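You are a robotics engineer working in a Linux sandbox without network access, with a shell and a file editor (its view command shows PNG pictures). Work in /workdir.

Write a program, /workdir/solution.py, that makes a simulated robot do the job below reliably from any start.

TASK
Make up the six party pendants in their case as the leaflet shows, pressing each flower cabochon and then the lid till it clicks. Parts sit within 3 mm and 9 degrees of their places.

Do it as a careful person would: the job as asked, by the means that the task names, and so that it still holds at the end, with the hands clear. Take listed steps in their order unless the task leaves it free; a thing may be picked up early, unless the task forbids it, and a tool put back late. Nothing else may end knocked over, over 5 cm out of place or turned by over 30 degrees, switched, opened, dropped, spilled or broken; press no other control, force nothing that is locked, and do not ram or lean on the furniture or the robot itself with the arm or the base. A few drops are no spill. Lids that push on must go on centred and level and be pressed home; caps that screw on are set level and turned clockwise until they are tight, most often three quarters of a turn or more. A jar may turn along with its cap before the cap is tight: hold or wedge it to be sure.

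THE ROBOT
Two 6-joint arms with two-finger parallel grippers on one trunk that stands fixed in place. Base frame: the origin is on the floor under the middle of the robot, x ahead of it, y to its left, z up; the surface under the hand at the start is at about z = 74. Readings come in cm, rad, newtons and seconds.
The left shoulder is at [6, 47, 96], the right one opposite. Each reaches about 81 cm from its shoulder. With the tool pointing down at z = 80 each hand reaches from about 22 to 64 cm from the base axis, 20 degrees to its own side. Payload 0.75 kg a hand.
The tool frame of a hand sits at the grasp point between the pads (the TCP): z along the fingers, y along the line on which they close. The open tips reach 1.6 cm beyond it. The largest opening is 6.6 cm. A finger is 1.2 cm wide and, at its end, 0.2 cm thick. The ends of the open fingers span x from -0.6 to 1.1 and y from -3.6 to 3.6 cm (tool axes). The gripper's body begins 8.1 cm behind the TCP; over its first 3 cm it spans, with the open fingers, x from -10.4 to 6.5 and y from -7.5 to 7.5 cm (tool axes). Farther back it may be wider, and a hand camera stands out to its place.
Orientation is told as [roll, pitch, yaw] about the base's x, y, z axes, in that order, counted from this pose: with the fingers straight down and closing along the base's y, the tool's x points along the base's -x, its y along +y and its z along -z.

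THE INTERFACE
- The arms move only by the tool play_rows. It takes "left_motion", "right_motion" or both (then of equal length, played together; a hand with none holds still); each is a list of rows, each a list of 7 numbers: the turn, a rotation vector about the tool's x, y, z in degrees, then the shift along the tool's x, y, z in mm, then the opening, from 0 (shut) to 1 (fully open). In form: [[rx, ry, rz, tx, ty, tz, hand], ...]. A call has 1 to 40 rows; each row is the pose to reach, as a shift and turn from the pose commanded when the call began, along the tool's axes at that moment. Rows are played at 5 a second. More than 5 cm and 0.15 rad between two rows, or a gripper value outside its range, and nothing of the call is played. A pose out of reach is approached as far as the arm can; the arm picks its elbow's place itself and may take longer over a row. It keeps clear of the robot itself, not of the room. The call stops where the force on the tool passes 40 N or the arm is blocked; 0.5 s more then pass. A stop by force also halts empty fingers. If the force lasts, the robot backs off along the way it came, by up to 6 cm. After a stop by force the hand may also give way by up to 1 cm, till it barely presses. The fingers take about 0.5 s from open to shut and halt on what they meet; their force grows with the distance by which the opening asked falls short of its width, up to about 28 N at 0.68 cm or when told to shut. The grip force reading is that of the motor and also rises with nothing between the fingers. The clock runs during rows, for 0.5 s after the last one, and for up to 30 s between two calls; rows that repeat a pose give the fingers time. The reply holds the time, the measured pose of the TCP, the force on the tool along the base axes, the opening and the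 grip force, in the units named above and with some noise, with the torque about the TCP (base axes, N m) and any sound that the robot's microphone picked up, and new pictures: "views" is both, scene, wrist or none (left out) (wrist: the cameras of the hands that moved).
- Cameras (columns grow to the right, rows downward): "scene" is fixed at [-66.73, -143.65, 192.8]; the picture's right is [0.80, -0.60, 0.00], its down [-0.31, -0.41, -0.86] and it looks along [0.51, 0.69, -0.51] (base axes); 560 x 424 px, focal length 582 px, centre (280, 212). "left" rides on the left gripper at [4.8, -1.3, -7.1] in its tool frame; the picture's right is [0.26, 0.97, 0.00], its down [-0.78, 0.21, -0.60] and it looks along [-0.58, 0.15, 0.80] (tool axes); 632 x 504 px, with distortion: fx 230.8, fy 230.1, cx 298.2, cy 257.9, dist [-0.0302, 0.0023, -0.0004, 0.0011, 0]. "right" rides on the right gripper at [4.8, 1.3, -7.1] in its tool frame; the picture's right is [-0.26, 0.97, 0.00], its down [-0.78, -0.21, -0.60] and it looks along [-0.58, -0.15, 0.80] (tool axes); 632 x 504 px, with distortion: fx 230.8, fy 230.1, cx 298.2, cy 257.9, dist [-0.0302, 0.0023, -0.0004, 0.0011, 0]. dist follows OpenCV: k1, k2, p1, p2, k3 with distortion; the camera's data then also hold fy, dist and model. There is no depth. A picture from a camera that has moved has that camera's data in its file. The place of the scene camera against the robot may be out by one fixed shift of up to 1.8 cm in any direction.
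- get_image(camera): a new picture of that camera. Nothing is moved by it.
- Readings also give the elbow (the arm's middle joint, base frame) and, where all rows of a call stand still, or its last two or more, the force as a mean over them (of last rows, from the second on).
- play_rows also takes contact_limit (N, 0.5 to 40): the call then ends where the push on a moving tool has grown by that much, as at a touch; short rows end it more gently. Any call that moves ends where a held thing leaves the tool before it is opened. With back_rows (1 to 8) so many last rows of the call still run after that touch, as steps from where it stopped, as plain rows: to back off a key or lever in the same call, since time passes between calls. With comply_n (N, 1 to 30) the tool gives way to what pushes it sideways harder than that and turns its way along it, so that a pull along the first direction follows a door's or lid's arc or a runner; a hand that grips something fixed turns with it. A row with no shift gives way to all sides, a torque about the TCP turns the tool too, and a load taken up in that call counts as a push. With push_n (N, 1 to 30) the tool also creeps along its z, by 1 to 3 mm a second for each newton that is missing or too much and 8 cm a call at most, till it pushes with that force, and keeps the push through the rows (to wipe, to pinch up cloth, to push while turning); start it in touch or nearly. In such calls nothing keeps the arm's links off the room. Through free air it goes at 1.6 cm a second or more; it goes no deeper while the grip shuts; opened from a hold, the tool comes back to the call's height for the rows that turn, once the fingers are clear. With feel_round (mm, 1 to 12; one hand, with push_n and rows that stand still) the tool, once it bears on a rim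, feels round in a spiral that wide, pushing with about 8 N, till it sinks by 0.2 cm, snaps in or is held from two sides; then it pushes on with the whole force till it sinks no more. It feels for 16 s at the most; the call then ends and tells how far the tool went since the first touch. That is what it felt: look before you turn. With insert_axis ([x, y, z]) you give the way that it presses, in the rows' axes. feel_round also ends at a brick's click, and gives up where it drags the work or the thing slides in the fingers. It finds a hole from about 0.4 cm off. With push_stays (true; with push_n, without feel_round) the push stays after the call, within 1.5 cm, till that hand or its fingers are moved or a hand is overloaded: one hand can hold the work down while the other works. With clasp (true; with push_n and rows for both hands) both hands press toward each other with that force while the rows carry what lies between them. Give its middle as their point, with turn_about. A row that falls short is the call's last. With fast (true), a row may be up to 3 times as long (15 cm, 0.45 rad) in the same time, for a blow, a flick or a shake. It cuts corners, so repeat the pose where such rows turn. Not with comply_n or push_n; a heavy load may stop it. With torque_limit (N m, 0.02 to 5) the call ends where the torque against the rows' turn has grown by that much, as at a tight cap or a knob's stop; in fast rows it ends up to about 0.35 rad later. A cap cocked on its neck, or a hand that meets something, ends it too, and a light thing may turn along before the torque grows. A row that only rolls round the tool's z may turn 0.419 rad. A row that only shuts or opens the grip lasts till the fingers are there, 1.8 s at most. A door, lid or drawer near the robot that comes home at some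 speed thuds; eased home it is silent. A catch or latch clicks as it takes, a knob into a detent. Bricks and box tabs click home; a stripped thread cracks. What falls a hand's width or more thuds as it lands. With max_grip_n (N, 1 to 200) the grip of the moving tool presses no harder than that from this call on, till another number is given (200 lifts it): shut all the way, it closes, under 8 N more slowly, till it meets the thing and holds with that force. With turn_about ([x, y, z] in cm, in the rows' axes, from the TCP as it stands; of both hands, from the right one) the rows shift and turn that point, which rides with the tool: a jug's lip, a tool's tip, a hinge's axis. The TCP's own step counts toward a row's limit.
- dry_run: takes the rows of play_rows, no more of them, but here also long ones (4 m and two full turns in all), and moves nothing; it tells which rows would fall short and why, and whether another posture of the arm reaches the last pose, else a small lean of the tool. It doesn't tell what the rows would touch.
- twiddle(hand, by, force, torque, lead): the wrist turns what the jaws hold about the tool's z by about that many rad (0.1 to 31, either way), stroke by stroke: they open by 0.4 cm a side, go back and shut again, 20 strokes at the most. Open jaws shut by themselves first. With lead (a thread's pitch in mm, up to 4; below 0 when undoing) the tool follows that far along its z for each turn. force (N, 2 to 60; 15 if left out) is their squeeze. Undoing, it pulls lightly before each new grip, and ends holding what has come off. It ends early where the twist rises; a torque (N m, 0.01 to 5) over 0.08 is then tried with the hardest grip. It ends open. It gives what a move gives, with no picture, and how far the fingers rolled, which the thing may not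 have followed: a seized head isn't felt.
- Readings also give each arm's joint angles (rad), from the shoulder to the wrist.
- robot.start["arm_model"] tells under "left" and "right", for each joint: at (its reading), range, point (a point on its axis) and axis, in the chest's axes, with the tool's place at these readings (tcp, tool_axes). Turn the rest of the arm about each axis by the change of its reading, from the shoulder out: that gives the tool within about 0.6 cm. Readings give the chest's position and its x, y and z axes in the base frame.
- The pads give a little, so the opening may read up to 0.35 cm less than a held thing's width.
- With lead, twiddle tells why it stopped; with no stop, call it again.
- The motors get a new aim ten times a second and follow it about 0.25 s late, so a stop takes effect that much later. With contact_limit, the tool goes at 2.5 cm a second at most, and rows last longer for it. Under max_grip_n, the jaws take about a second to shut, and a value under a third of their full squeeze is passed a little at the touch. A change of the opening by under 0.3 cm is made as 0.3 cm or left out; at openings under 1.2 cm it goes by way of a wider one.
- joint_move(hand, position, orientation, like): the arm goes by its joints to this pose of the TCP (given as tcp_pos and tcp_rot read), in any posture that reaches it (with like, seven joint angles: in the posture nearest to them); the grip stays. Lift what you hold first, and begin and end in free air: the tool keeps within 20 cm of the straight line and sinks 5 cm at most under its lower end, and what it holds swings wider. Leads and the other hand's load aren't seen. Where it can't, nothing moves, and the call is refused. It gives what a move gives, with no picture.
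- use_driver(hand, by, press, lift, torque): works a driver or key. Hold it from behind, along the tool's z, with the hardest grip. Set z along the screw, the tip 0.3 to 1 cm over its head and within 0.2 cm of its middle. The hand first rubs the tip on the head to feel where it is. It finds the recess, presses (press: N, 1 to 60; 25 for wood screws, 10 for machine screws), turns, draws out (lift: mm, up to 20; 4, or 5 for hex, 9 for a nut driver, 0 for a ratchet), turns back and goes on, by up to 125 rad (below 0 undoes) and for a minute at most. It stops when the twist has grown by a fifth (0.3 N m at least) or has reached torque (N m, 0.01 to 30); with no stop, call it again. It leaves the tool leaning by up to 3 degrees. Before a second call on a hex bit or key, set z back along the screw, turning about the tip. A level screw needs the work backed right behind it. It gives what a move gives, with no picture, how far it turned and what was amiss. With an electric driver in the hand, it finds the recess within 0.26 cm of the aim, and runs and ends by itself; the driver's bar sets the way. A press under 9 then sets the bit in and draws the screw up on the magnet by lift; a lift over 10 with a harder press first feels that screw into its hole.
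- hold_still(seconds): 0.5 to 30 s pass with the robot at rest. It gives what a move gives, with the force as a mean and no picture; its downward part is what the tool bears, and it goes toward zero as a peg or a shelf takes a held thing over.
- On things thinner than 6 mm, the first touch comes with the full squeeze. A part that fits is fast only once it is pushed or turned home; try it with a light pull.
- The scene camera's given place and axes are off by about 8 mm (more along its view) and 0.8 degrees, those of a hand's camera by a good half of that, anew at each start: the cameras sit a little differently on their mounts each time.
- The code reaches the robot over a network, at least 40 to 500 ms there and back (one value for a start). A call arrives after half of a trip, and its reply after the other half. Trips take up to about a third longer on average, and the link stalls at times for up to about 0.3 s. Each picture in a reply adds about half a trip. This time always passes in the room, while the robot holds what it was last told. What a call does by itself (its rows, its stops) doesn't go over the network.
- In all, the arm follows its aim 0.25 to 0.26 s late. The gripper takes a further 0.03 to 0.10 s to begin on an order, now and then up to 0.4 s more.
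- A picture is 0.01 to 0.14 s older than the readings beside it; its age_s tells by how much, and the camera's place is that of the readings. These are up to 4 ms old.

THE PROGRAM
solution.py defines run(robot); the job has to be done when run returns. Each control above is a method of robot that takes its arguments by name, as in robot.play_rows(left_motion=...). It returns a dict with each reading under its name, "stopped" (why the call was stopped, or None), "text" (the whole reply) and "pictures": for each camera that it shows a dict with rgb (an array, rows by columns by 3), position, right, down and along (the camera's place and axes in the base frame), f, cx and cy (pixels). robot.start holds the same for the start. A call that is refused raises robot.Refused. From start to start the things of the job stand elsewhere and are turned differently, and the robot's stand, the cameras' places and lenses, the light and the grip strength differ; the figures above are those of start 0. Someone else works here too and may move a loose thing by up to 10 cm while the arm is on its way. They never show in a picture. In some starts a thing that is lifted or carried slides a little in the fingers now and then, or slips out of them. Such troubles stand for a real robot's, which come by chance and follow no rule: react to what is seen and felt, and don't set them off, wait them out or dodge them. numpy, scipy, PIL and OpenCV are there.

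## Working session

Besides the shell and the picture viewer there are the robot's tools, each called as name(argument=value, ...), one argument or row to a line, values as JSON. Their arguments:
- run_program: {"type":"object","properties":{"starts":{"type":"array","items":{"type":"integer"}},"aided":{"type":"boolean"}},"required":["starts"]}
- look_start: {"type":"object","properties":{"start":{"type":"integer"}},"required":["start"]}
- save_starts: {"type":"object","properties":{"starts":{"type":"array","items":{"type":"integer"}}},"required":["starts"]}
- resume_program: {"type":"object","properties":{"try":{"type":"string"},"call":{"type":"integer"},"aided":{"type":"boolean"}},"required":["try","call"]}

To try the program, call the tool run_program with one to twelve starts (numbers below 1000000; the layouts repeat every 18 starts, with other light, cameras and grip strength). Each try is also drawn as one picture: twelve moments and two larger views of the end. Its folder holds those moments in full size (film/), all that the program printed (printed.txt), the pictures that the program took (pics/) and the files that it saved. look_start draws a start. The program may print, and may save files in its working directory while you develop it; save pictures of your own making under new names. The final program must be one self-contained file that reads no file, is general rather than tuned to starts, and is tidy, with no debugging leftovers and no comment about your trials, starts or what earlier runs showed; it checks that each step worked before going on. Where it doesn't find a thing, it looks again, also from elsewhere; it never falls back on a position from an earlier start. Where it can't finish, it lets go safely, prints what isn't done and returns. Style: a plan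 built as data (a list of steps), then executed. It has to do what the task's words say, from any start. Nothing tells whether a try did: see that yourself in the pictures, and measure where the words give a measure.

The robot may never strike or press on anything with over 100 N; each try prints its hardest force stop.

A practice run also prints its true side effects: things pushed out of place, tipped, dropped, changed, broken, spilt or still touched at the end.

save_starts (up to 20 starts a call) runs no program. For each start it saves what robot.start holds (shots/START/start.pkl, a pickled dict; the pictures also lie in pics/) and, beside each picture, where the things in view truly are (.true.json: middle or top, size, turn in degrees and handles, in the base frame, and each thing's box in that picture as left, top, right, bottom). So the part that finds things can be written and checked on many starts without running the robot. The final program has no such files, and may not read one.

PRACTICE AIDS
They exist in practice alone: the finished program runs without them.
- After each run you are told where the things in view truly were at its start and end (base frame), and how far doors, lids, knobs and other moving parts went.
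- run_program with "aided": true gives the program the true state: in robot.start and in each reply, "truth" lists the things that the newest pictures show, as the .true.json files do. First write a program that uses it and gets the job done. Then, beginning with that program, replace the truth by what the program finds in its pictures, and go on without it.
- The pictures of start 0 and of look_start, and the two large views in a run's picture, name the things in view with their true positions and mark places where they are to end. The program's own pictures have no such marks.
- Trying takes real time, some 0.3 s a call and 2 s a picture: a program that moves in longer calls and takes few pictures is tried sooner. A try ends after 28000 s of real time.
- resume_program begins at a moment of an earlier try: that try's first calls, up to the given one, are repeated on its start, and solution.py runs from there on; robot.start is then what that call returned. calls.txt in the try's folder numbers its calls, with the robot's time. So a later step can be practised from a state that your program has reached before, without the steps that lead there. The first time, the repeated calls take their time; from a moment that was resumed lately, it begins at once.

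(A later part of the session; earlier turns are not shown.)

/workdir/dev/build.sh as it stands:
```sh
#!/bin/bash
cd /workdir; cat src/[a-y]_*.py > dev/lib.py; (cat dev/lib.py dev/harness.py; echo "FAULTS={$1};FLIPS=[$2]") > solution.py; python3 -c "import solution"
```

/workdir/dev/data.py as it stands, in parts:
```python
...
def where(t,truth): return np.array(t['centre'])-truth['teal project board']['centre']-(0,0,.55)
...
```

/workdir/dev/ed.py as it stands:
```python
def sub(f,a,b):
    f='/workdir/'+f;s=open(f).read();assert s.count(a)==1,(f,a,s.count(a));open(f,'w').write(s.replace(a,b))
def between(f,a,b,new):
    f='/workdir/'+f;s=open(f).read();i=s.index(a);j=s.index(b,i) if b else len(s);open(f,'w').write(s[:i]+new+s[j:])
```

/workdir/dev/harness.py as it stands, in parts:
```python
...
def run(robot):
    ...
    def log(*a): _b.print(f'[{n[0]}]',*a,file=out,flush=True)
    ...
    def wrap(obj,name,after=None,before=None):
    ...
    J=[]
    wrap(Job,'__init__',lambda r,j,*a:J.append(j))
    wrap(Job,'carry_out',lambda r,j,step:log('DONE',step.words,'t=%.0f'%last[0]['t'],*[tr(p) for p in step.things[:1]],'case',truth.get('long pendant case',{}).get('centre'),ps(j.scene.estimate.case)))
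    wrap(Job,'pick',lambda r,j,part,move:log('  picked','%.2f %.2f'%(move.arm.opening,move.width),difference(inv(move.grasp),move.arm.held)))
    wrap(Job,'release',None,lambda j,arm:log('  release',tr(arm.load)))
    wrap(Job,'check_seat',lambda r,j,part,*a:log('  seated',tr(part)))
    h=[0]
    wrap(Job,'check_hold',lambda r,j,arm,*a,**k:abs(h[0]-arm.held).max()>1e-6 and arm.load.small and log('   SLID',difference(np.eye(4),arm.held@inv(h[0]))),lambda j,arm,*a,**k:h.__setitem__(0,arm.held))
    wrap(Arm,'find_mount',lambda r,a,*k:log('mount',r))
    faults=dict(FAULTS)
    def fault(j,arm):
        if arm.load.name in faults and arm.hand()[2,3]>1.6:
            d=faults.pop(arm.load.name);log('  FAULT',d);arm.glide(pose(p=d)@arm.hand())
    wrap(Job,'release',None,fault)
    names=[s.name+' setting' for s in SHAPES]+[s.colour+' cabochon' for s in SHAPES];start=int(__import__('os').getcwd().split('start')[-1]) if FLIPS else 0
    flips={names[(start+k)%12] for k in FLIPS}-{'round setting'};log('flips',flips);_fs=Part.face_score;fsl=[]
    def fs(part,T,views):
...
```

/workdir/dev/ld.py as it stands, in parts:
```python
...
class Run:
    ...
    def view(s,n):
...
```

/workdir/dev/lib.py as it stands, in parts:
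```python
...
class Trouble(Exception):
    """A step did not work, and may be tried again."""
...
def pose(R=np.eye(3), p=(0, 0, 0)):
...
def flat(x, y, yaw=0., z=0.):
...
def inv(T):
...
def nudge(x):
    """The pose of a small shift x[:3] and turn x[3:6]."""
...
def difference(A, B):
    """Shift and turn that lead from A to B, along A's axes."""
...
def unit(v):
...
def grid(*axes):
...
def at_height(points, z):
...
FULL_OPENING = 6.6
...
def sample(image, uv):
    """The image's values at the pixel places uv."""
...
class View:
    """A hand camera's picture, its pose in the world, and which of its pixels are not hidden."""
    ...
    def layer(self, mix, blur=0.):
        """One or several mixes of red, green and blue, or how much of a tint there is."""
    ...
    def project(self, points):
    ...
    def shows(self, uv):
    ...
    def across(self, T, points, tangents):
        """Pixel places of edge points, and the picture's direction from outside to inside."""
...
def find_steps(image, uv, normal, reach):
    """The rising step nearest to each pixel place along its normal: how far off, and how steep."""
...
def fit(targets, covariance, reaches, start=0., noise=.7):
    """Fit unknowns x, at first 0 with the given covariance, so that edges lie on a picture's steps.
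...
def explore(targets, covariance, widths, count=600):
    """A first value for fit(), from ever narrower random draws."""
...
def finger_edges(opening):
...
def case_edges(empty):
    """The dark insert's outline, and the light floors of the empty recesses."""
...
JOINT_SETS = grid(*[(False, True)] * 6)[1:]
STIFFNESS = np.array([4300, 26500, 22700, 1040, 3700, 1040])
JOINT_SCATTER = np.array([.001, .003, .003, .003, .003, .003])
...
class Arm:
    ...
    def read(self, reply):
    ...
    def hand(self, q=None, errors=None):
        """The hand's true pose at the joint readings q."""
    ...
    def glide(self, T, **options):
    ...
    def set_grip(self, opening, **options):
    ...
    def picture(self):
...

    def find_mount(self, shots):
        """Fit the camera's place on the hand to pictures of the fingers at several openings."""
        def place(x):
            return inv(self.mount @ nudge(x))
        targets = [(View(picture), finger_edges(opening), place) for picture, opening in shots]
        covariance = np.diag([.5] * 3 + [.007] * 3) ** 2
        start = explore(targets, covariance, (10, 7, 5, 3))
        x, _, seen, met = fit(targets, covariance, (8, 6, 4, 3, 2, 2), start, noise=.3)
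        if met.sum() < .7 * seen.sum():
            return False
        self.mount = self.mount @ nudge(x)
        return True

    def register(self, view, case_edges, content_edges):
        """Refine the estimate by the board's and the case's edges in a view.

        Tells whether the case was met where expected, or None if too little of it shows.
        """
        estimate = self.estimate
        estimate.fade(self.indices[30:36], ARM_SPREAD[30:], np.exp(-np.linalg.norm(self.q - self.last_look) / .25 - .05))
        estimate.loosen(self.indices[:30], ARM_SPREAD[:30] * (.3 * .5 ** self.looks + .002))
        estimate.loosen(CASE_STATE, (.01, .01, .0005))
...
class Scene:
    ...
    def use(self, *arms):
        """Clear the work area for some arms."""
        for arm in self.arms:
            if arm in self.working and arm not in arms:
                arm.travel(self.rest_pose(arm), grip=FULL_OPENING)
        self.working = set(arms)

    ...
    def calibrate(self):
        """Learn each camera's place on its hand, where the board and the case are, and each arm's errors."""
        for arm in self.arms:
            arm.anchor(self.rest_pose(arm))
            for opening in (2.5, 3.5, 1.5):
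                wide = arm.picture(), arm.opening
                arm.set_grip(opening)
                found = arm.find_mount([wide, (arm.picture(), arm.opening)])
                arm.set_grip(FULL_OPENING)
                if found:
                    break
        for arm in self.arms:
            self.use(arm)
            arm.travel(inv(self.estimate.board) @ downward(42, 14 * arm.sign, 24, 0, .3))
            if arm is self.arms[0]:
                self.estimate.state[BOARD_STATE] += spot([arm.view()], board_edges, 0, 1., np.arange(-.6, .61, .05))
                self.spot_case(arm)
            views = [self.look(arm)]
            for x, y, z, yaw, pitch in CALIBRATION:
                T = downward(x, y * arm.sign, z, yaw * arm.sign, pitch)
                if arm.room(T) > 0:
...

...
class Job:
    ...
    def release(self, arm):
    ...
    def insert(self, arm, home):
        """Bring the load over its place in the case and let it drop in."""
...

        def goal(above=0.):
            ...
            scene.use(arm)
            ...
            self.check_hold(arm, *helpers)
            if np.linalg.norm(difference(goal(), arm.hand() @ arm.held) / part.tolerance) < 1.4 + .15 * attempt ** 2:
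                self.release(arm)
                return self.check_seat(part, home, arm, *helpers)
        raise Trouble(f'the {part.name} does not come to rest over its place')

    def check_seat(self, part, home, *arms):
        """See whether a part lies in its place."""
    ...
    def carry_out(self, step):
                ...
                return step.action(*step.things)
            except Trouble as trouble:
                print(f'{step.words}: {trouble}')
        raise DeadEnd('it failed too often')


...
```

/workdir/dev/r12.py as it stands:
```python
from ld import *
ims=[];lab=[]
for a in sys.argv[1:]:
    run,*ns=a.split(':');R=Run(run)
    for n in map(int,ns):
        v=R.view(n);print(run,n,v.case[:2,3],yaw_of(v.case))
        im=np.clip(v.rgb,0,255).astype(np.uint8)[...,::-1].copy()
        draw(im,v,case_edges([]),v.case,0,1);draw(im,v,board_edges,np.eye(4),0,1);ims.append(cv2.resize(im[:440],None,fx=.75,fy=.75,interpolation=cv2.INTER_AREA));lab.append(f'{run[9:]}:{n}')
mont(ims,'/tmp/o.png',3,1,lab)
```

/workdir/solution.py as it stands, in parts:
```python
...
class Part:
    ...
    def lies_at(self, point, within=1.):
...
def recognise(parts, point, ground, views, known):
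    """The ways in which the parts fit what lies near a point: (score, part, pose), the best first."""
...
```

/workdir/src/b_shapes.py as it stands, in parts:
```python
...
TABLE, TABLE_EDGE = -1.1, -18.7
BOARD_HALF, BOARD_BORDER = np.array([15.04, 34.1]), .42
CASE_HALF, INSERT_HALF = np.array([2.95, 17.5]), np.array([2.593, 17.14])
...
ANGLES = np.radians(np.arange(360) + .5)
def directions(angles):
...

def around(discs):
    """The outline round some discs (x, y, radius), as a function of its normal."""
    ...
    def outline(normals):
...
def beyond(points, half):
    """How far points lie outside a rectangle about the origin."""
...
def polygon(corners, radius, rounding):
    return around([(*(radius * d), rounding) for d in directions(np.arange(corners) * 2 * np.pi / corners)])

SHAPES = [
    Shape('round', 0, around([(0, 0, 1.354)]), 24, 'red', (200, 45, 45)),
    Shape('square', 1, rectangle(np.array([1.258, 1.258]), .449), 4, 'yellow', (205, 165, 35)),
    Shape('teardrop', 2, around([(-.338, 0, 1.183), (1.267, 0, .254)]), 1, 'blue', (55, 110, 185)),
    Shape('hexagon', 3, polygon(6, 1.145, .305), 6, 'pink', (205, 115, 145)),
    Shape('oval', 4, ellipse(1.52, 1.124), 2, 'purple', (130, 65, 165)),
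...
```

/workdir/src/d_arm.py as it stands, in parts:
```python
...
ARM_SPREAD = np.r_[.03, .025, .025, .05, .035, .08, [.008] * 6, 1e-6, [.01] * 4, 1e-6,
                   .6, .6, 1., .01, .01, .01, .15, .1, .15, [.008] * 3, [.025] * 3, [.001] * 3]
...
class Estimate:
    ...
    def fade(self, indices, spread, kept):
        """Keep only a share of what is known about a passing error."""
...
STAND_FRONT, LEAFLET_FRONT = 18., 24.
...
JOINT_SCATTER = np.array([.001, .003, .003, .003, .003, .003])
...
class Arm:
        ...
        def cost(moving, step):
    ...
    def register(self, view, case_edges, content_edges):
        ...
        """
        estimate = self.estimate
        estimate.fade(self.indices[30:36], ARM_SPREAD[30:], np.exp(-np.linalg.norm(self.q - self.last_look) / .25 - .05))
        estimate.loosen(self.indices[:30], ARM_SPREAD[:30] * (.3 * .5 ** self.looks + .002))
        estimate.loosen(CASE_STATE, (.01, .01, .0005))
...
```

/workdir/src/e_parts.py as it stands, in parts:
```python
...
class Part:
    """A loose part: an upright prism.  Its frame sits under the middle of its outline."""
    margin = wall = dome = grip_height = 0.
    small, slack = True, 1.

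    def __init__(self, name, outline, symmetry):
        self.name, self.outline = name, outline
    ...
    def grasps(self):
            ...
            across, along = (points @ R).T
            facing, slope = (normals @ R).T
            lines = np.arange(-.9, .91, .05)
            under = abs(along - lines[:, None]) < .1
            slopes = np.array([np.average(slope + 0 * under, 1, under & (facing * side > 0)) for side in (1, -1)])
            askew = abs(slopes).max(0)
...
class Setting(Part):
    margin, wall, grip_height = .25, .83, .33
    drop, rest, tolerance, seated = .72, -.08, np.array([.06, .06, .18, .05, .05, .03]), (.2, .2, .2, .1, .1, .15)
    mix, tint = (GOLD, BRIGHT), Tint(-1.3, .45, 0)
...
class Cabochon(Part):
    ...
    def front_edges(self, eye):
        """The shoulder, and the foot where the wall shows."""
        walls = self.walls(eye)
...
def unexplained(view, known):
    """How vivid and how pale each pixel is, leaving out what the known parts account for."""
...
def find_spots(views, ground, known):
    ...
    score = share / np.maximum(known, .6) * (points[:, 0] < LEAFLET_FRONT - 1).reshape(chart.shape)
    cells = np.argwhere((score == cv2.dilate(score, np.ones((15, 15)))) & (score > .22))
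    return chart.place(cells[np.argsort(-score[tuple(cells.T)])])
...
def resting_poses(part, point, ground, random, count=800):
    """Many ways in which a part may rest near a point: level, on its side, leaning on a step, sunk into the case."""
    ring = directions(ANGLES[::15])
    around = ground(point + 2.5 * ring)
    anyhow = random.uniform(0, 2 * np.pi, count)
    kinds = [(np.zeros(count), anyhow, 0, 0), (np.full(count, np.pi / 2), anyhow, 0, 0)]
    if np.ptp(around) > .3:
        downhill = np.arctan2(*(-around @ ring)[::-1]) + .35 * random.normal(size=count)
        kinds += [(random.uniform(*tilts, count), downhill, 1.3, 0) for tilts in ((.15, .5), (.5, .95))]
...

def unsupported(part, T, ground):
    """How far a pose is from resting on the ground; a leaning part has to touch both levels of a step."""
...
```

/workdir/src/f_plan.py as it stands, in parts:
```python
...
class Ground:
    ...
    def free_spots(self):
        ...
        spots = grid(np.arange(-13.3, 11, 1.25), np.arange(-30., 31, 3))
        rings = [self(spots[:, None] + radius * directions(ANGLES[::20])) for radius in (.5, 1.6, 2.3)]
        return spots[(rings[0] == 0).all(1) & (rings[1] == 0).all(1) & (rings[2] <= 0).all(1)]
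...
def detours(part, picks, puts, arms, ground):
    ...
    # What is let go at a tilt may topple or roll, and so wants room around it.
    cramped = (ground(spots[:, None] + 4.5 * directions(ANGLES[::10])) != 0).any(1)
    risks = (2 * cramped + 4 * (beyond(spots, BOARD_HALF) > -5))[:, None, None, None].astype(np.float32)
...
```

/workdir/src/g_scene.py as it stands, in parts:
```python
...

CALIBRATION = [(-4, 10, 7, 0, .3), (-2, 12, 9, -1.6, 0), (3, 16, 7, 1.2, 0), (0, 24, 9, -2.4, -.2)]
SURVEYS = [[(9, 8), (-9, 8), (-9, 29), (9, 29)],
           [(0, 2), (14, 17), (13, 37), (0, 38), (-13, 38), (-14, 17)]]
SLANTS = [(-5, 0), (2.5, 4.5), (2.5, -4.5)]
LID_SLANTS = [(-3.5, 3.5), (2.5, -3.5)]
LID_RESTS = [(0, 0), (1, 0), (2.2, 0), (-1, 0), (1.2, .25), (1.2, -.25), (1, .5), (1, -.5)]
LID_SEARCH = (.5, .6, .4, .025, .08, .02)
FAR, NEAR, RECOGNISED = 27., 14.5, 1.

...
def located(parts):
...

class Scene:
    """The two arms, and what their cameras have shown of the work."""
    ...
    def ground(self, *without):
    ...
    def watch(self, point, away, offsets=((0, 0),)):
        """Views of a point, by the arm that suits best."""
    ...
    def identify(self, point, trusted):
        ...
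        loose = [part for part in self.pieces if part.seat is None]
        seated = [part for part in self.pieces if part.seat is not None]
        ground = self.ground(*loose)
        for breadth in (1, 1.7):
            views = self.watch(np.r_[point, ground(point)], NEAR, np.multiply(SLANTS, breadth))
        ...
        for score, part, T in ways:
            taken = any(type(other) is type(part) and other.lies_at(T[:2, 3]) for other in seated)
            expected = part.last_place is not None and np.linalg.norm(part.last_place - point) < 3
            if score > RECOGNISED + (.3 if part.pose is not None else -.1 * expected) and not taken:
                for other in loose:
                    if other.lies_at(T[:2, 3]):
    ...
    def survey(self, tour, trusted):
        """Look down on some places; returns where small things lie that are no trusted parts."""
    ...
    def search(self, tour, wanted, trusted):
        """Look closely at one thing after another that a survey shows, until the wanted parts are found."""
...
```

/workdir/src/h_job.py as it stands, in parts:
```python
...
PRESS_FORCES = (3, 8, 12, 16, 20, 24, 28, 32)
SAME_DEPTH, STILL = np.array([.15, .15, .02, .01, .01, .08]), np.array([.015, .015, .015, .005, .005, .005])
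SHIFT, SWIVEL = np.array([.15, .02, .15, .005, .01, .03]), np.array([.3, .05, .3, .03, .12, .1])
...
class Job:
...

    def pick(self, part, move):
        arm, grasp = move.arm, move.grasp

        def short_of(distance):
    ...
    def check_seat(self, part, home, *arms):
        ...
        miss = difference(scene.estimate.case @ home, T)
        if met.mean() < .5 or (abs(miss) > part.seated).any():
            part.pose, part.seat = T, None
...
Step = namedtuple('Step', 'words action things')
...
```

```bash
cd /workdir && awk -F'[][]' '$2>=796 && $2<=847' runs/027_start136/out.txt | cut -c1-190; echo; for r in runs/02[67]*; do sed -n '/plan lid/,$p' $r/out.txt | sed -n '/picked/,/release/p' | grep settle | cut -c1-70 | sed 's/.*settle//' | tr '\n' ';' ; sed -n '/plan lid/,$p' $r/out.txt | grep -A3 release | grep "m lid" | sed 's/.*m lid/ =>/' | cut -c1-42; done
```

```text
[796]    settle True 3 [-0.05 -0.08  0.05 -0.    0.01  0.  ]
[798]    m lid [-0.    0.02  0.02  0.    0.    0.  ] [0.96]
[799]   picked 5.80 5.90 [-0.01  0.04  0.11  0.02  0.    0.  ]
[804]    m lid [-0.   -0.04 -0.   -0.01  0.    0.  ] [1.   0.99]
[807]    reg right False (3.21 0.03 0.00 y-0 t0)
[807]    m lid [-0.03 -0.   -0.02 -0.    0.02  0.  ] [1.   0.99]
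[818]    settle True 11 [-0.07  0.    0.14 -0.    0.03 -0.  ] [-0.62  0.96  0.93 -0.21  1.13 -2.14] [ 0.   -0.01 -0.01  0.    0.   -0.  ] [-6.9, 5.4, -0.3]
[820]    reg right False (3.21 0.04 0.00 y-0 t0)
[820]    m lid [-0.03  0.03 -0.02  0.    0.02  0.  ] [1.   0.99]
[831]    settle True 11 [-0.03 -0.04  0.04 -0.    0.05 -0.  ] [-0.63  0.96  0.94 -0.21  1.12 -2.15] [-0.   -0.01 -0.01 -0.    0.    0.  ] [-2.7, 1.9, 1.0]
[833]    m lid [-0.02  0.01 -0.01 -0.    0.02  0.  ] [0.99 0.98]
[847]    settle True 14 [-0.01  0.06 -0.16  0.    0.06  0.  ] [-0.62  0.96  0.94 -0.21  1.11 -2.15] [ 0.   -0.01 -0.01  0.    0.01 -0.01] [-10.1, 7.7, 0.5]

 True 12 [-0.01 -0.06 -0.21 -0.   -0.01  0.  ] [-0.76  ; True 11 [ 0.02  0.06 -0.09 -0.    0.01  0.  ] [-0.76  ; => [ 0.   -0.01 -0.06 -0.   -0.    0.  ] 
 True 2 [-0.01  0.03 -0.03  0.    0.01 -0.  ]; => [-0.04  0.03 -0.09 -0.    0.    0.  ] 
 True 11 [ 0.09 -0.05 -0.12  0.    0.    0.  ] [-0.77  ; True 8 [-0.05 -0.01  0.03  0.   -0.    0.  ] [-0.77  0; => [-0.01 -0.1  -0.02  0.   -0.    0.  ] 
 True 10 [ 0.02  0.03  0.16  0.   -0.01 -0.  ] [-0.78  ; True 11 [-0.04  0.06 -0.18  0.01 -0.    0.  ] [-0.78  ; True 3 [-0.01 -0.02 -0.15  0.    0.01  0.  ]; => [ 0.01 -0.   -0.03  0.    0.   -0.  ] 
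 True 7 [-0.01  0.02  0.1   0.    0.    0.  ]; => [ 0.    0.03 -0.04  0.   -0.   -0.  ] 
 True 9 [ 0.01 -0.02 -0.16  0.01  0.02  0.  ] [-0.74  0; => [-0.   -0.03 -0.05 -0.   -0.   -0.  ] 
 True 3 [-0.03  0.   -0.04 -0.   -0.01  0.  ]; => [-0.03 -0.1  -0.06 -0.   -0.   -0.  ] 
 True 9 [-0.02  0.05  0.16  0.    0.01 -0.  ] [-0.68  1; True 10 [-0.03  0.06  0.16  0.    0.01  0.  ] [-0.68  ; => [-0.01  0.04 -0.04  0.   -0.   -0.  ] 
 True 2 [-0.04 -0.01 -0.06  0.    0.   -0.  ]; => [ 0.02  0.16 -0.01 -0.    0.    0.  ] 
 True 11 [-0.07  0.    0.14 -0.    0.03 -0.  ] [-0.62  ; True 11 [-0.03 -0.04  0.04 -0.    0.05 -0.  ] [-0.63  ; True 14 [-0.01  0.06 -0.16  0.    0.06  0.  ] [-0.62  ; False 14 [ 0.22  0.04  0.01 -0.    0.06  0.01] [-0.62 ; True 2 [-0.03  0.08  0.08  0.03 -0.01  0.04]; True 0 [ 0.13 -0.01 -0.26  0.    0.   -0.  ]; True 2 [ 0.01 -0.02  0.11 -0.   -0.    0.  ]; True 9 [-0.04 -0.03  0.01 -0.    0.01  0.  ] [-0.66  0; => [-0.    0.06 -0.   -0.    0.   -0.  ] 
 True 9 [-0.01 -0.04  0.07 -0.    0.01  0.  ] [-0.53  1; True 8 [-0.02  0.05  0.03  0.    0.01  0.  ] [-0.52  1; True 11 [-0.   -0.05  0.04 -0.    0.02  0.  ] [-0.52  ; => [ 0.01 -0.07 -0.02 -0.    0.   -0.  ] 
```

```bash
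cd /workdir && awk -F'[][]' '$2>=570 && $2<=599' runs/027_start136/out.txt | cut -c1-130; cd dev; python3 r12.py 027_start136:575 027_start133:14:773
```

```text
[570]    m pink cab [ 0.02  0.01  0.01  0.   -0.    0.  ] [1.]
[571]    settle True 1 [-0.04  0.   -0.2  -0.01 -0.01 -0.  ]
[573]    settle True 1 [ 0.01  0.02 -0.06  0.01  0.01  0.  ]
[575]    reg left True (4.04 0.46 0.00 y1 t0)
[575]    m pink cab [-0.01  0.02 -0.    0.    0.   -0.01] [0.95]
[576]   picked 2.46 2.57 [-0.01  0.01 -0.06 -0.02 -0.01 -0.01]
[579]    still pink cab  [0.92]
[581]    settle True 1 [ 0.04  0.05  0.   -0.01 -0.02 -0.02]
[581]   release 
[583]   plan pink cabochon (-13.26 -9.06 0.00 y-60 t0) left -30 0.4 h0.54 direct 
[585]    m pink cab [ 0.02 -0.03  0.01 -0.   -0.    0.01] [1.]
[587]    m pink cab [-0.01  0.01  0.02 -0.   -0.    0.  ] [1.]
[587]    settle True 0 [-0.14 -0.08 -0.14  0.   -0.    0.01]
[589]    settle True 1 [ 0.12  0.02 -0.01 -0.01 -0.01 -0.  ]
[591]    m pink cab [-0.02  0.    0.01 -0.   -0.   -0.01] [0.95]
[592]   picked 2.48 2.57 [-0.05 -0.06 -0.03  0.02 -0.    0.  ]
[598]    reg left True (3.42 0.03 0.00 y-0 t0)
[598]    still pink cab  [0.97]
027_start136 575 [4.04 0.46] 0.008752521640000671
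027_start133 14 [ 3.   16.33] 1.3322676295501878e-15
027_start133 773 [3.33 0.04] 0.0002847812814475997
```

View /tmp/o.png

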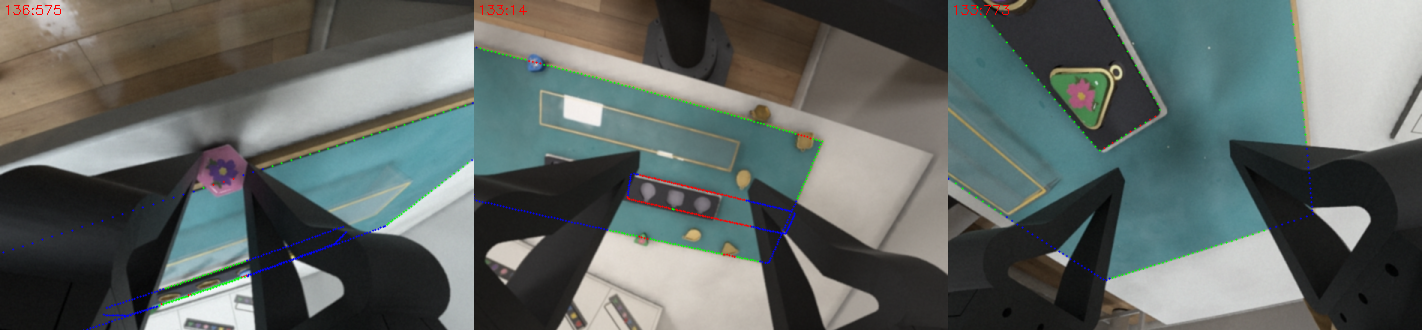

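```bash
cd /workdir/dev && cat > r17.py <<'EOF'
from ld import *
for a in sys.argv[1:]:
    run,*ns=a.split(':');R=Run(run)
    for n in map(int,ns):
        v=R.view(n);cov=np.diag([.05]*3+[.002]*3)**2
        x,_,seen,met=fit([(v,board_edges,lambda x:inv(v.pose@nudge(x))),(v,case_edges([]),lambda x:inv(v.pose@nudge(x))@v.case)],cov,(4,3,2,2))
        S=inv(v.pose@nudge(x))@v.case;mix,p,t=case_edges([])(inv(S)[:3,3])[0];uv,nn=v.across(S,p,t);sh=v.shows(uv);off,st=find_steps(v.layer(mix),uv[sh],nn[sh],2)
        print(n,seen,met,np.round(off[::2],1))
EOF
python3 r17.py 027_start133:773:809:820 027_start135:848 027_start136:807;  awk -F'[][]' '$2>=771 && $2<=779' ../runs/027_start133/out.txt | cut -c1-130
```

```text
773 [58 50] [58 50] [ 0.2  0.1 -0.  -0.1  0.  -0.1 -0.1 -0.   0.  -0.1  0.   0.1 -0.1 -0.1 -0.1 -0.1 -0.1 -0.1  0.   0.1  0.1  0.   0.  -0.   0.1]
809 [90 51] [90 30] [-0.1 -0.   0.1 -0.2 -0.   0.1 -0.  -0.  -0.2  0.3 -0.1  0.1 -0.5 -0.4 -0.5  1.4 -1.7 -1.7 -1.8 -2.  -2.1 -2.2  1.4  1.3  1.3  1.2]
820 [88 50] [88 39] [ 0.  -0.  -0.1 -0.   0.2  0.2  0.   0.2  0.2  0.2  0.4  0.4  0.3  0.5 -0.1 -1.8 -1.8 -1.7 -2.2 -0.8  1.6  0.1 -0.   0.1  0. ]
848 [88 51] [88 29] [-0.2 -0.  -0.3 -0.1 -0.  -0.  -0.  -0.1  0.1 -2.1 -2.  -2.  -1.9 -2.2 -2.2 -0.4  0.4  0.4  0.3  0.4  0.4 -0.1  0.   0.   0.  -0.1]
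807 [82 50] [82 28] [ 0.2  0.1  0.1  0.3  0.1  0.1  0.1  0.3  0.1  1.3  0.7  0.6  0.8  0.7 -2.2 -2.2  1.2  0.9  1.3  0.9  0.2  0.3  0.4  0.2  0.3]
[773]    reg right False (3.33 0.04 0.00 y0 t0)
[773]    m green ca [ 0.02 -0.04  0.04 -0.01  0.01  0.03] [0.79 0.79 0.88]
[773]   seated 
[773] DONE put the green cabochon on t=1451  case None (3.33 0.04 0.00 y0 t0)
[778]    settle True 1 [ 0.06 -0.02  0.06  0.   -0.   -0.  ]
```

```bash
cd /workdir && cat > /tmp/e.py <<'EOF'
import sys; sys.path.insert(0,'/workdir/dev')
from ed import *
sub('src/d_arm.py',"1040, 3700, 1040","1040, 5400, 1040")
sub('src/h_job.py',"""            if np.linalg.norm(difference(goal(), arm.hand() @ arm.held) / part.tolerance) < 1.4 + .15 * attempt ** 2:
                self.release(arm)
                return self.check_seat(part, home, arm, *helpers)
""","""            miss = difference(goal(), arm.hand() @ arm.held) / part.tolerance
            if np.linalg.norm(miss) < 1.4 + .15 * attempt ** 2:
                self.release(arm)
                return self.check_seat(part, home, arm, *helpers)
            if np.linalg.norm(miss[3:]) > 1.4:
                arm.glide(goal(.4) @ inv(arm.held))
""")
sub('src/h_job.py',"            except Trouble as trouble:\n                print","            except (Trouble, ValueError) as trouble:\n                print")
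between('src/g_scene.py',"            for opening in (2.5, 3.5, 1.5):","        for arm in self.arms:\n            self.use(arm)","            arm.find_mount()\n")
between('src/d_arm.py',"    def find_mount(self, shots):","    def register(",'''    def find_mount(self):
        """Fit the camera's place on the hand to pictures of the fingers at two openings."""
        def place(x):
            return inv(self.mount @ nudge(x))
        covariance = np.diag([.5] * 3 + [.007] * 3) ** 2
        for narrow in (2.5, 3.5, 1.5):
            targets = []
            for opening in (narrow, FULL_OPENING):
                self.set_grip(opening)
                targets.append((View(self.picture()), finger_edges(self.opening), place))
            start = explore(targets, covariance, (10, 7, 5, 3))
            x, _, seen, met = fit(targets, covariance, (8, 6, 4, 3, 2, 2), start, noise=.3)
            if met.sum() > .7 * seen.sum():
                self.mount = self.mount @ nudge(x)
                return
            self.glide(pose(p=(2, -4 * self.sign, -2)) @ self.hand())
        raise Trouble(f'the {self.side} camera does not show the fingers')

''')
sub('dev/harness.py',"    wrap(Arm,'find_mount',lambda r,a,*k:log('mount',r))","    wrap(Arm,'find_mount',lambda r,a,*k:log('mount'))")
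EOF
python3 /tmp/e.py && dev/build.sh; grep -h "mount" runs/02*/out.txt | awk '{print $3}' | sort | uniq -c; awk 'length>120{print FILENAME":"FNR": "$0}' src/*.py; python3 - <<'EOF'
import re,collections
s=open('/workdir/dev/lib.py').read()
import ast
t=ast.parse(s);c=collections.Counter(re.findall(r'[A-Za-z_]\w*',s))
names=set()
for n in ast.walk(t):
    if isinstance(n,(ast.FunctionDef,ast.ClassDef)): names.add(n.name)
    if isinstance(n,ast.Name) and isinstance(n.ctx,ast.Store): names.add(n.id)
    if isinstance(n,ast.Attribute) and isinstance(n.ctx,ast.Store): names.add(n.attr)
print([n for n in names if c[n]<2])
for f in ast.walk(t):
    if isinstance(f,ast.FunctionDef):
        st={n.id for n in ast.walk(f) if isinstance(n,ast.Name) and isinstance(n.ctx,ast.Store)}|{a.arg for a in f.args.args}
        ld={n.id for n in ast.walk(f) if isinstance(n,ast.Name) and isinstance(n.ctx,ast.Load)}
        if st-ld-{'_','self'}: print(f.name,st-ld-{'_','self'})
EOF
```

```text
     66 True
src/d_arm.py:198:             return sum(np.sum(v ** 2) for v in (J @ step + miss, J * moving * JOINT_SCATTER, step / .1, 1e3 * straightens))
src/d_arm.py:286:         estimate.fade(self.indices[30:36], ARM_SPREAD[30:], np.exp(-np.linalg.norm(self.q - self.last_look) / .25 - .05))
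src/e_parts.py:5: DISC = at_height(np.vstack([r * directions(np.arange(n) * 2 * np.pi / n) for r, n in ((.4, 4), (.75, 8), (1.1, 12))]), 0)
src/e_parts.py:175:         return flat(0, offsets, angles)[:, None] @ self.pads, np.full(len(offsets), 2 * CASE_HALF[0]), .02 * abs(offsets)
src/e_parts.py:238:     bare = np.all([ground(points[:, :2] + step) == 0 for step in grid((-2.2, 2.2), (-2.2, 2.2))], 0) | (abs(margin + 1.5) < 1)
src/e_parts.py:243:         useful = view.shows(uv) & (foot[:, 0] > TABLE_EDGE) & ((margin < -.7) | (beyond(foot, BOARD_HALF) > .3) & (margin > .2))
src/f_plan.py:36:                           for x in np.linspace(-.417 - .36 * up, .545 + .205 * up, 3) for y in (.1 * up, .222 + .42 * up)])
src/f_plan.py:54:             + 2.5 * np.maximum(.3 - room, 0) + 8 * np.maximum(.1 - room, 0) + np.where((room > 0) & (lean < .92), 0, np.inf))
src/g_scene.py:43:         stacks = [[part for part in (self.settings[shape], self.cabochons[shape]) if part.seat is not None] for shape in SHAPES]
src/g_scene.py:183:                     self.search([np.array([x, y * sign]) for sign in (1, -1) for x, y in survey[::-sign]], wanted, trusted)
src/h_job.py:262:         plan += [Step(f'put the {part.name} on', job.put, [part]), Step(f'press the {part.name} home', job.press, [part])]
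['run', '__call__']
```

```bash
cd /workdir && cat > /tmp/e.py <<'EOF'
import sys; sys.path.insert(0,'/workdir/dev')
from ed import *
sub('src/d_arm.py',"""            return sum(np.sum(v ** 2) for v in (J @ step + miss, J * moving * JOINT_SCATTER, step / .1, 1e3 * straightens))
""","""            terms = J @ step + miss, J * moving * JOINT_SCATTER, step / .1, 1e3 * straightens
            return sum(np.sum(term ** 2) for term in terms)
""")
sub('src/d_arm.py',"""        estimate = self.estimate
        estimate.fade(self.indices[30:36], ARM_SPREAD[30:], np.exp(-np.linalg.norm(self.q - self.last_look) / .25 - .05))
""","""        estimate, moved = self.estimate, np.linalg.norm(self.q - self.last_look)
        estimate.fade(self.indices[30:36], ARM_SPREAD[30:], np.exp(-moved / .25 - .05))
""")
sub('src/e_parts.py',"DISC = at_height(np.vstack([r * directions(np.arange(n) * 2 * np.pi / n) for r, n in ((.4, 4), (.75, 8), (1.1, 12))]), 0)",
"DISC = at_height(np.vstack([ring(.4, 4), ring(.75, 8), ring(1.1, 12)]), 0)")
sub('src/b_shapes.py',"def around(discs):","def ring(radius, count):\n    return radius * directions(np.arange(count) * 2 * np.pi / count)\n\n\ndef around(discs):")
sub('src/b_shapes.py',"around([(*(radius * d), rounding) for d in directions(np.arange(corners) * 2 * np.pi / corners)])","around([(*middle, rounding) for middle in ring(radius, corners)])")
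sub('src/e_parts.py',"""        return flat(0, offsets, angles)[:, None] @ self.pads, np.full(len(offsets), 2 * CASE_HALF[0]), .02 * abs(offsets)
""","""        widths = np.full(len(offsets), 2 * CASE_HALF[0])
        return flat(0, offsets, angles)[:, None] @ self.pads, widths, .02 * abs(offsets)
""")
between('src/e_parts.py',"    bare = np.all([ground(points[:, :2] + step)","    cells = np.argwhere(","""    bare = (ground(points[:, None, :2] + grid((-2.2, 2.2), (-2.2, 2.2))) == 0).all(1) | (abs(margin + 1.5) < 1)
    total, weights = np.zeros((2, len(points)))
    for view in views:
        uv, sight = view.project(points), unit(points - view.pose[:3, 3])
        foot = points + sight * (TABLE - .3) / sight[:, 2:]
        over_table = (beyond(foot, BOARD_HALF) > .3) & (margin > .2)
        useful = view.shows(uv) & (foot[:, 0] > TABLE_EDGE) & ((margin < -.7) | over_table)
        weight = useful * sight[:, 2] ** 6 * (1.15 + sight[:, 2])
        vivid, pale = unexplained(view, known)
        total, weights = total + weight * (sample(vivid, uv) + bare * sample(pale, uv)), weights + weight
    share, covered = (cv2.GaussianBlur((amount / (weights + .003)).reshape(chart.shape), (0, 0), .6 * chart.scale)
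                      for amount in (total, weights))
    score = share / np.maximum(covered, .6) * (points[:, 0] < LEAFLET_FRONT - 1).reshape(chart.shape)
""")
sub('src/e_parts.py',"""    ring = directions(ANGLES[::15])
    around = ground(point + 2.5 * ring)
""","""    nearby = ring(2.5, 24)
    levels = ground(point + nearby)
""")
sub('src/e_parts.py',"np.ptp(around) > .3","np.ptp(levels) > .3")
sub('src/e_parts.py',"(-around @ ring)","(-levels @ nearby)")
sub('src/e_parts.py',"facing, slope = (normals @ R).T","outward, slope = (normals @ R).T")
sub('src/e_parts.py',"(facing * side > 0)","(outward * side > 0)")
sub('src/e_parts.py',"def unsupported(part, T, ground):","def unsupported(part, T, ground):")
sub('src/e_parts.py','''"""The shoulder, and the foot where the wall shows."""''','''"""The shoulder against the background, and the shoulder and the foot where the wall shows."""''')
sub('src/f_plan.py',"radius * directions(ANGLES[::20])","ring(radius, 18)")
sub('src/f_plan.py',"4.5 * directions(ANGLES[::10])","ring(4.5, 36)")
sub('src/f_plan.py',".205 * up, 3) for y in",".205 * up, 3)\n                          for y in")
sub('src/f_plan.py',""" + 8 * np.maximum(.1 - room, 0) + np.where((room > 0) & (lean < .92), 0, np.inf))
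    fine = np.isfinite(cost)
""",""" + 8 * np.maximum(.1 - room, 0))
    fine = (room > 0) & (lean < .92)
    cost[~fine] = np.inf
""")
sub('src/g_scene.py',"""        stacks = [[part for part in (self.settings[shape], self.cabochons[shape]) if part.seat is not None] for shape in SHAPES]
""","""        stacks = [seated([self.settings[shape], self.cabochons[shape]]) for shape in SHAPES]
""")
sub('src/g_scene.py',"class Scene:","def seated(parts):\n    return [part for part in parts if part.seat is not None]\n\n\nclass Scene:")
sub('src/g_scene.py',"        seated = [part for part in self.pieces if part.seat is not None]\n","")
sub('src/g_scene.py',"for other in seated)","for other in seated(self.pieces))")
sub('src/g_scene.py',"""                    self.search([np.array([x, y * sign]) for sign in (1, -1) for x, y in survey[::-sign]], wanted, trusted)
""","""                    tour = [np.array([x, y * sign]) for sign in (1, -1) for x, y in survey[::-sign]]
                    self.search(tour, wanted, trusted)
""")
sub('src/h_job.py',"job.put, [part]), Step(f'press","job.put, [part]),\n                 Step(f'press")
sub('src/e_parts.py','''    """A loose part: an upright prism.  Its frame sits under the middle of its outline."""''','''    """A loose part: an upright prism.  Its frame sits under the middle of its outline.

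    It is let go `drop` above its place, within `tolerance`, and then lies `rest` above it, within `play`.
    `pose` is where it was last seen, and `seat` its pose in the case once it is there.
    """''')
s=open('/workdir/src/e_parts.py').read().replace("tolerance, seated = ","tolerance, play = ");open('/workdir/src/e_parts.py','w').write(s)
sub('src/h_job.py',"part.seated","part.play")
sub('src/h_job.py',"SAME_DEPTH, STILL = np","# How far a part may be off, along and about x, y and z, when it is measured anew.\nSAME_DEPTH, STILL = np")
sub('src/h_job.py',"    def pick(self, part, move):\n",'    def pick(self, part, move):\n        """Home in on a part by sight, grip it, check the grip and lift it."""\n')
sub('src/g_scene.py',"CALIBRATION = [","# Hand poses and points of the board to look at, for the left arm; the right arm's are mirrored.\nCALIBRATION = [")
sub('src/g_scene.py',"SLANTS = [(-5","# Sideways offsets between the views of one point.\nSLANTS = [(-5")
sub('src/g_scene.py',"LID_RESTS = [","# Heights and rolls at which the lid may lie.\nLID_RESTS = [")
EOF
python3 /tmp/e.py && dev/build.sh; awk 'length>120{print FILENAME":"FNR": "$0}' src/*.py; cd dev; timeout 100 python3 -u r6.py | head -2; python3 r7.py 027_start140:781:green; cd ..; rm -rf runs/026*/pics runs/026*/film; for s in 131 133 135 136; do rm -rf runs/027_start$s/pics; done
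```

```text
023_start37 round se [-9.3  25.53  0.82] 180 left pick pitch -0.80 lay 0.80 [-9.65 23.61] end tilt 88 room 0.30 0.62
023_start37 square s [-14.99  32.85   0.81] 180 left pick pitch 0.70 lay -0.90 [-7.32 23.73] end tilt 88 room 0.57 0.31
027_start140:781:green 1.20 outline 0.57 [0.6  0.62 0.88] unsup 0.10Traceback (most recent call last):
  File "/workdir/dev/r6.py", line 10, in <module>
    print(run,name[:8],part.pose[:3,3],'%.0f'%np.degrees(tilt_of(part.pose)),m.arm.side,'pick pitch %.2f lay %.2f'%(np.arcsin(H[2,0]),np.arcsin(m.stop[2,0])),m.stop[:2,3],'end tilt %.0f'%np.degrees(tilt_of(E)),'room %.2f %.2f'%(m.arm.room(H),m.arm.room(m.stop)))
    ~~~~~^^^^^^^^^^^^^^^^^^^^^^^^^^^^^^^^^^^^^^^^^^^^^^^^^^^^^^^^^^^^^^^^^^^^^^^^^^^^^^^^^^^^^^^^^^^^^^^^^^^^^^^^^^^^^^^^^^^^^^^^^^^^^^^^^^^^^^^^^^^^^^^^^^^^^^^^^^^^^^^^^^^^^^^^^^^^^^^^^^^^^^^^^^^^^^^^^^^^^^^^^^^^^^^^^^^^^^^^^^^^^^^^^^^^^^^^^^^^^^^^^^^^^^^^^^^^^
BrokenPipeError: [Errno 32] Broken pipe
```

```bash
cd /workdir && cat > /tmp/e.py <<'EOF'
import sys; sys.path.insert(0,'/workdir/dev')
from ed import *
between('src/g_scene.py',"        ground = self.ground(*loose)\n        for breadth","                for other in loose:","""        ground, ways = self.ground(*loose), []
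        for breadth in (1, 1.7):
            views = self.watch(np.r_[point, ground(point)], NEAR, np.multiply(SLANTS, breadth))
            ways = sorted(ways + recognise(loose, point, ground, views, located(trusted)), key=lambda way: -way[0])
            if not ways or not POSSIBLE < ways[0][0] < CERTAIN - .1:
                break
        for rank, (score, part, T) in enumerate(ways):
            taken = any(type(other) is type(part) and other.lies_at(T[:2, 3]) for other in seated(self.pieces))
            if score > (CERTAIN if part.pose is not None else LIKELY + .1 * (rank > 0)) and not taken:
""")
sub('src/g_scene.py',"FAR, NEAR, RECOGNISED = 27., 14.5, 1.","FAR, NEAR = 27., 14.5\nPOSSIBLE, LIKELY, CERTAIN = .7, .9, 1.3")
EOF
python3 /tmp/e.py && dev/build.sh; grep -c RECOGNISED solution.py
```

```text
0
```

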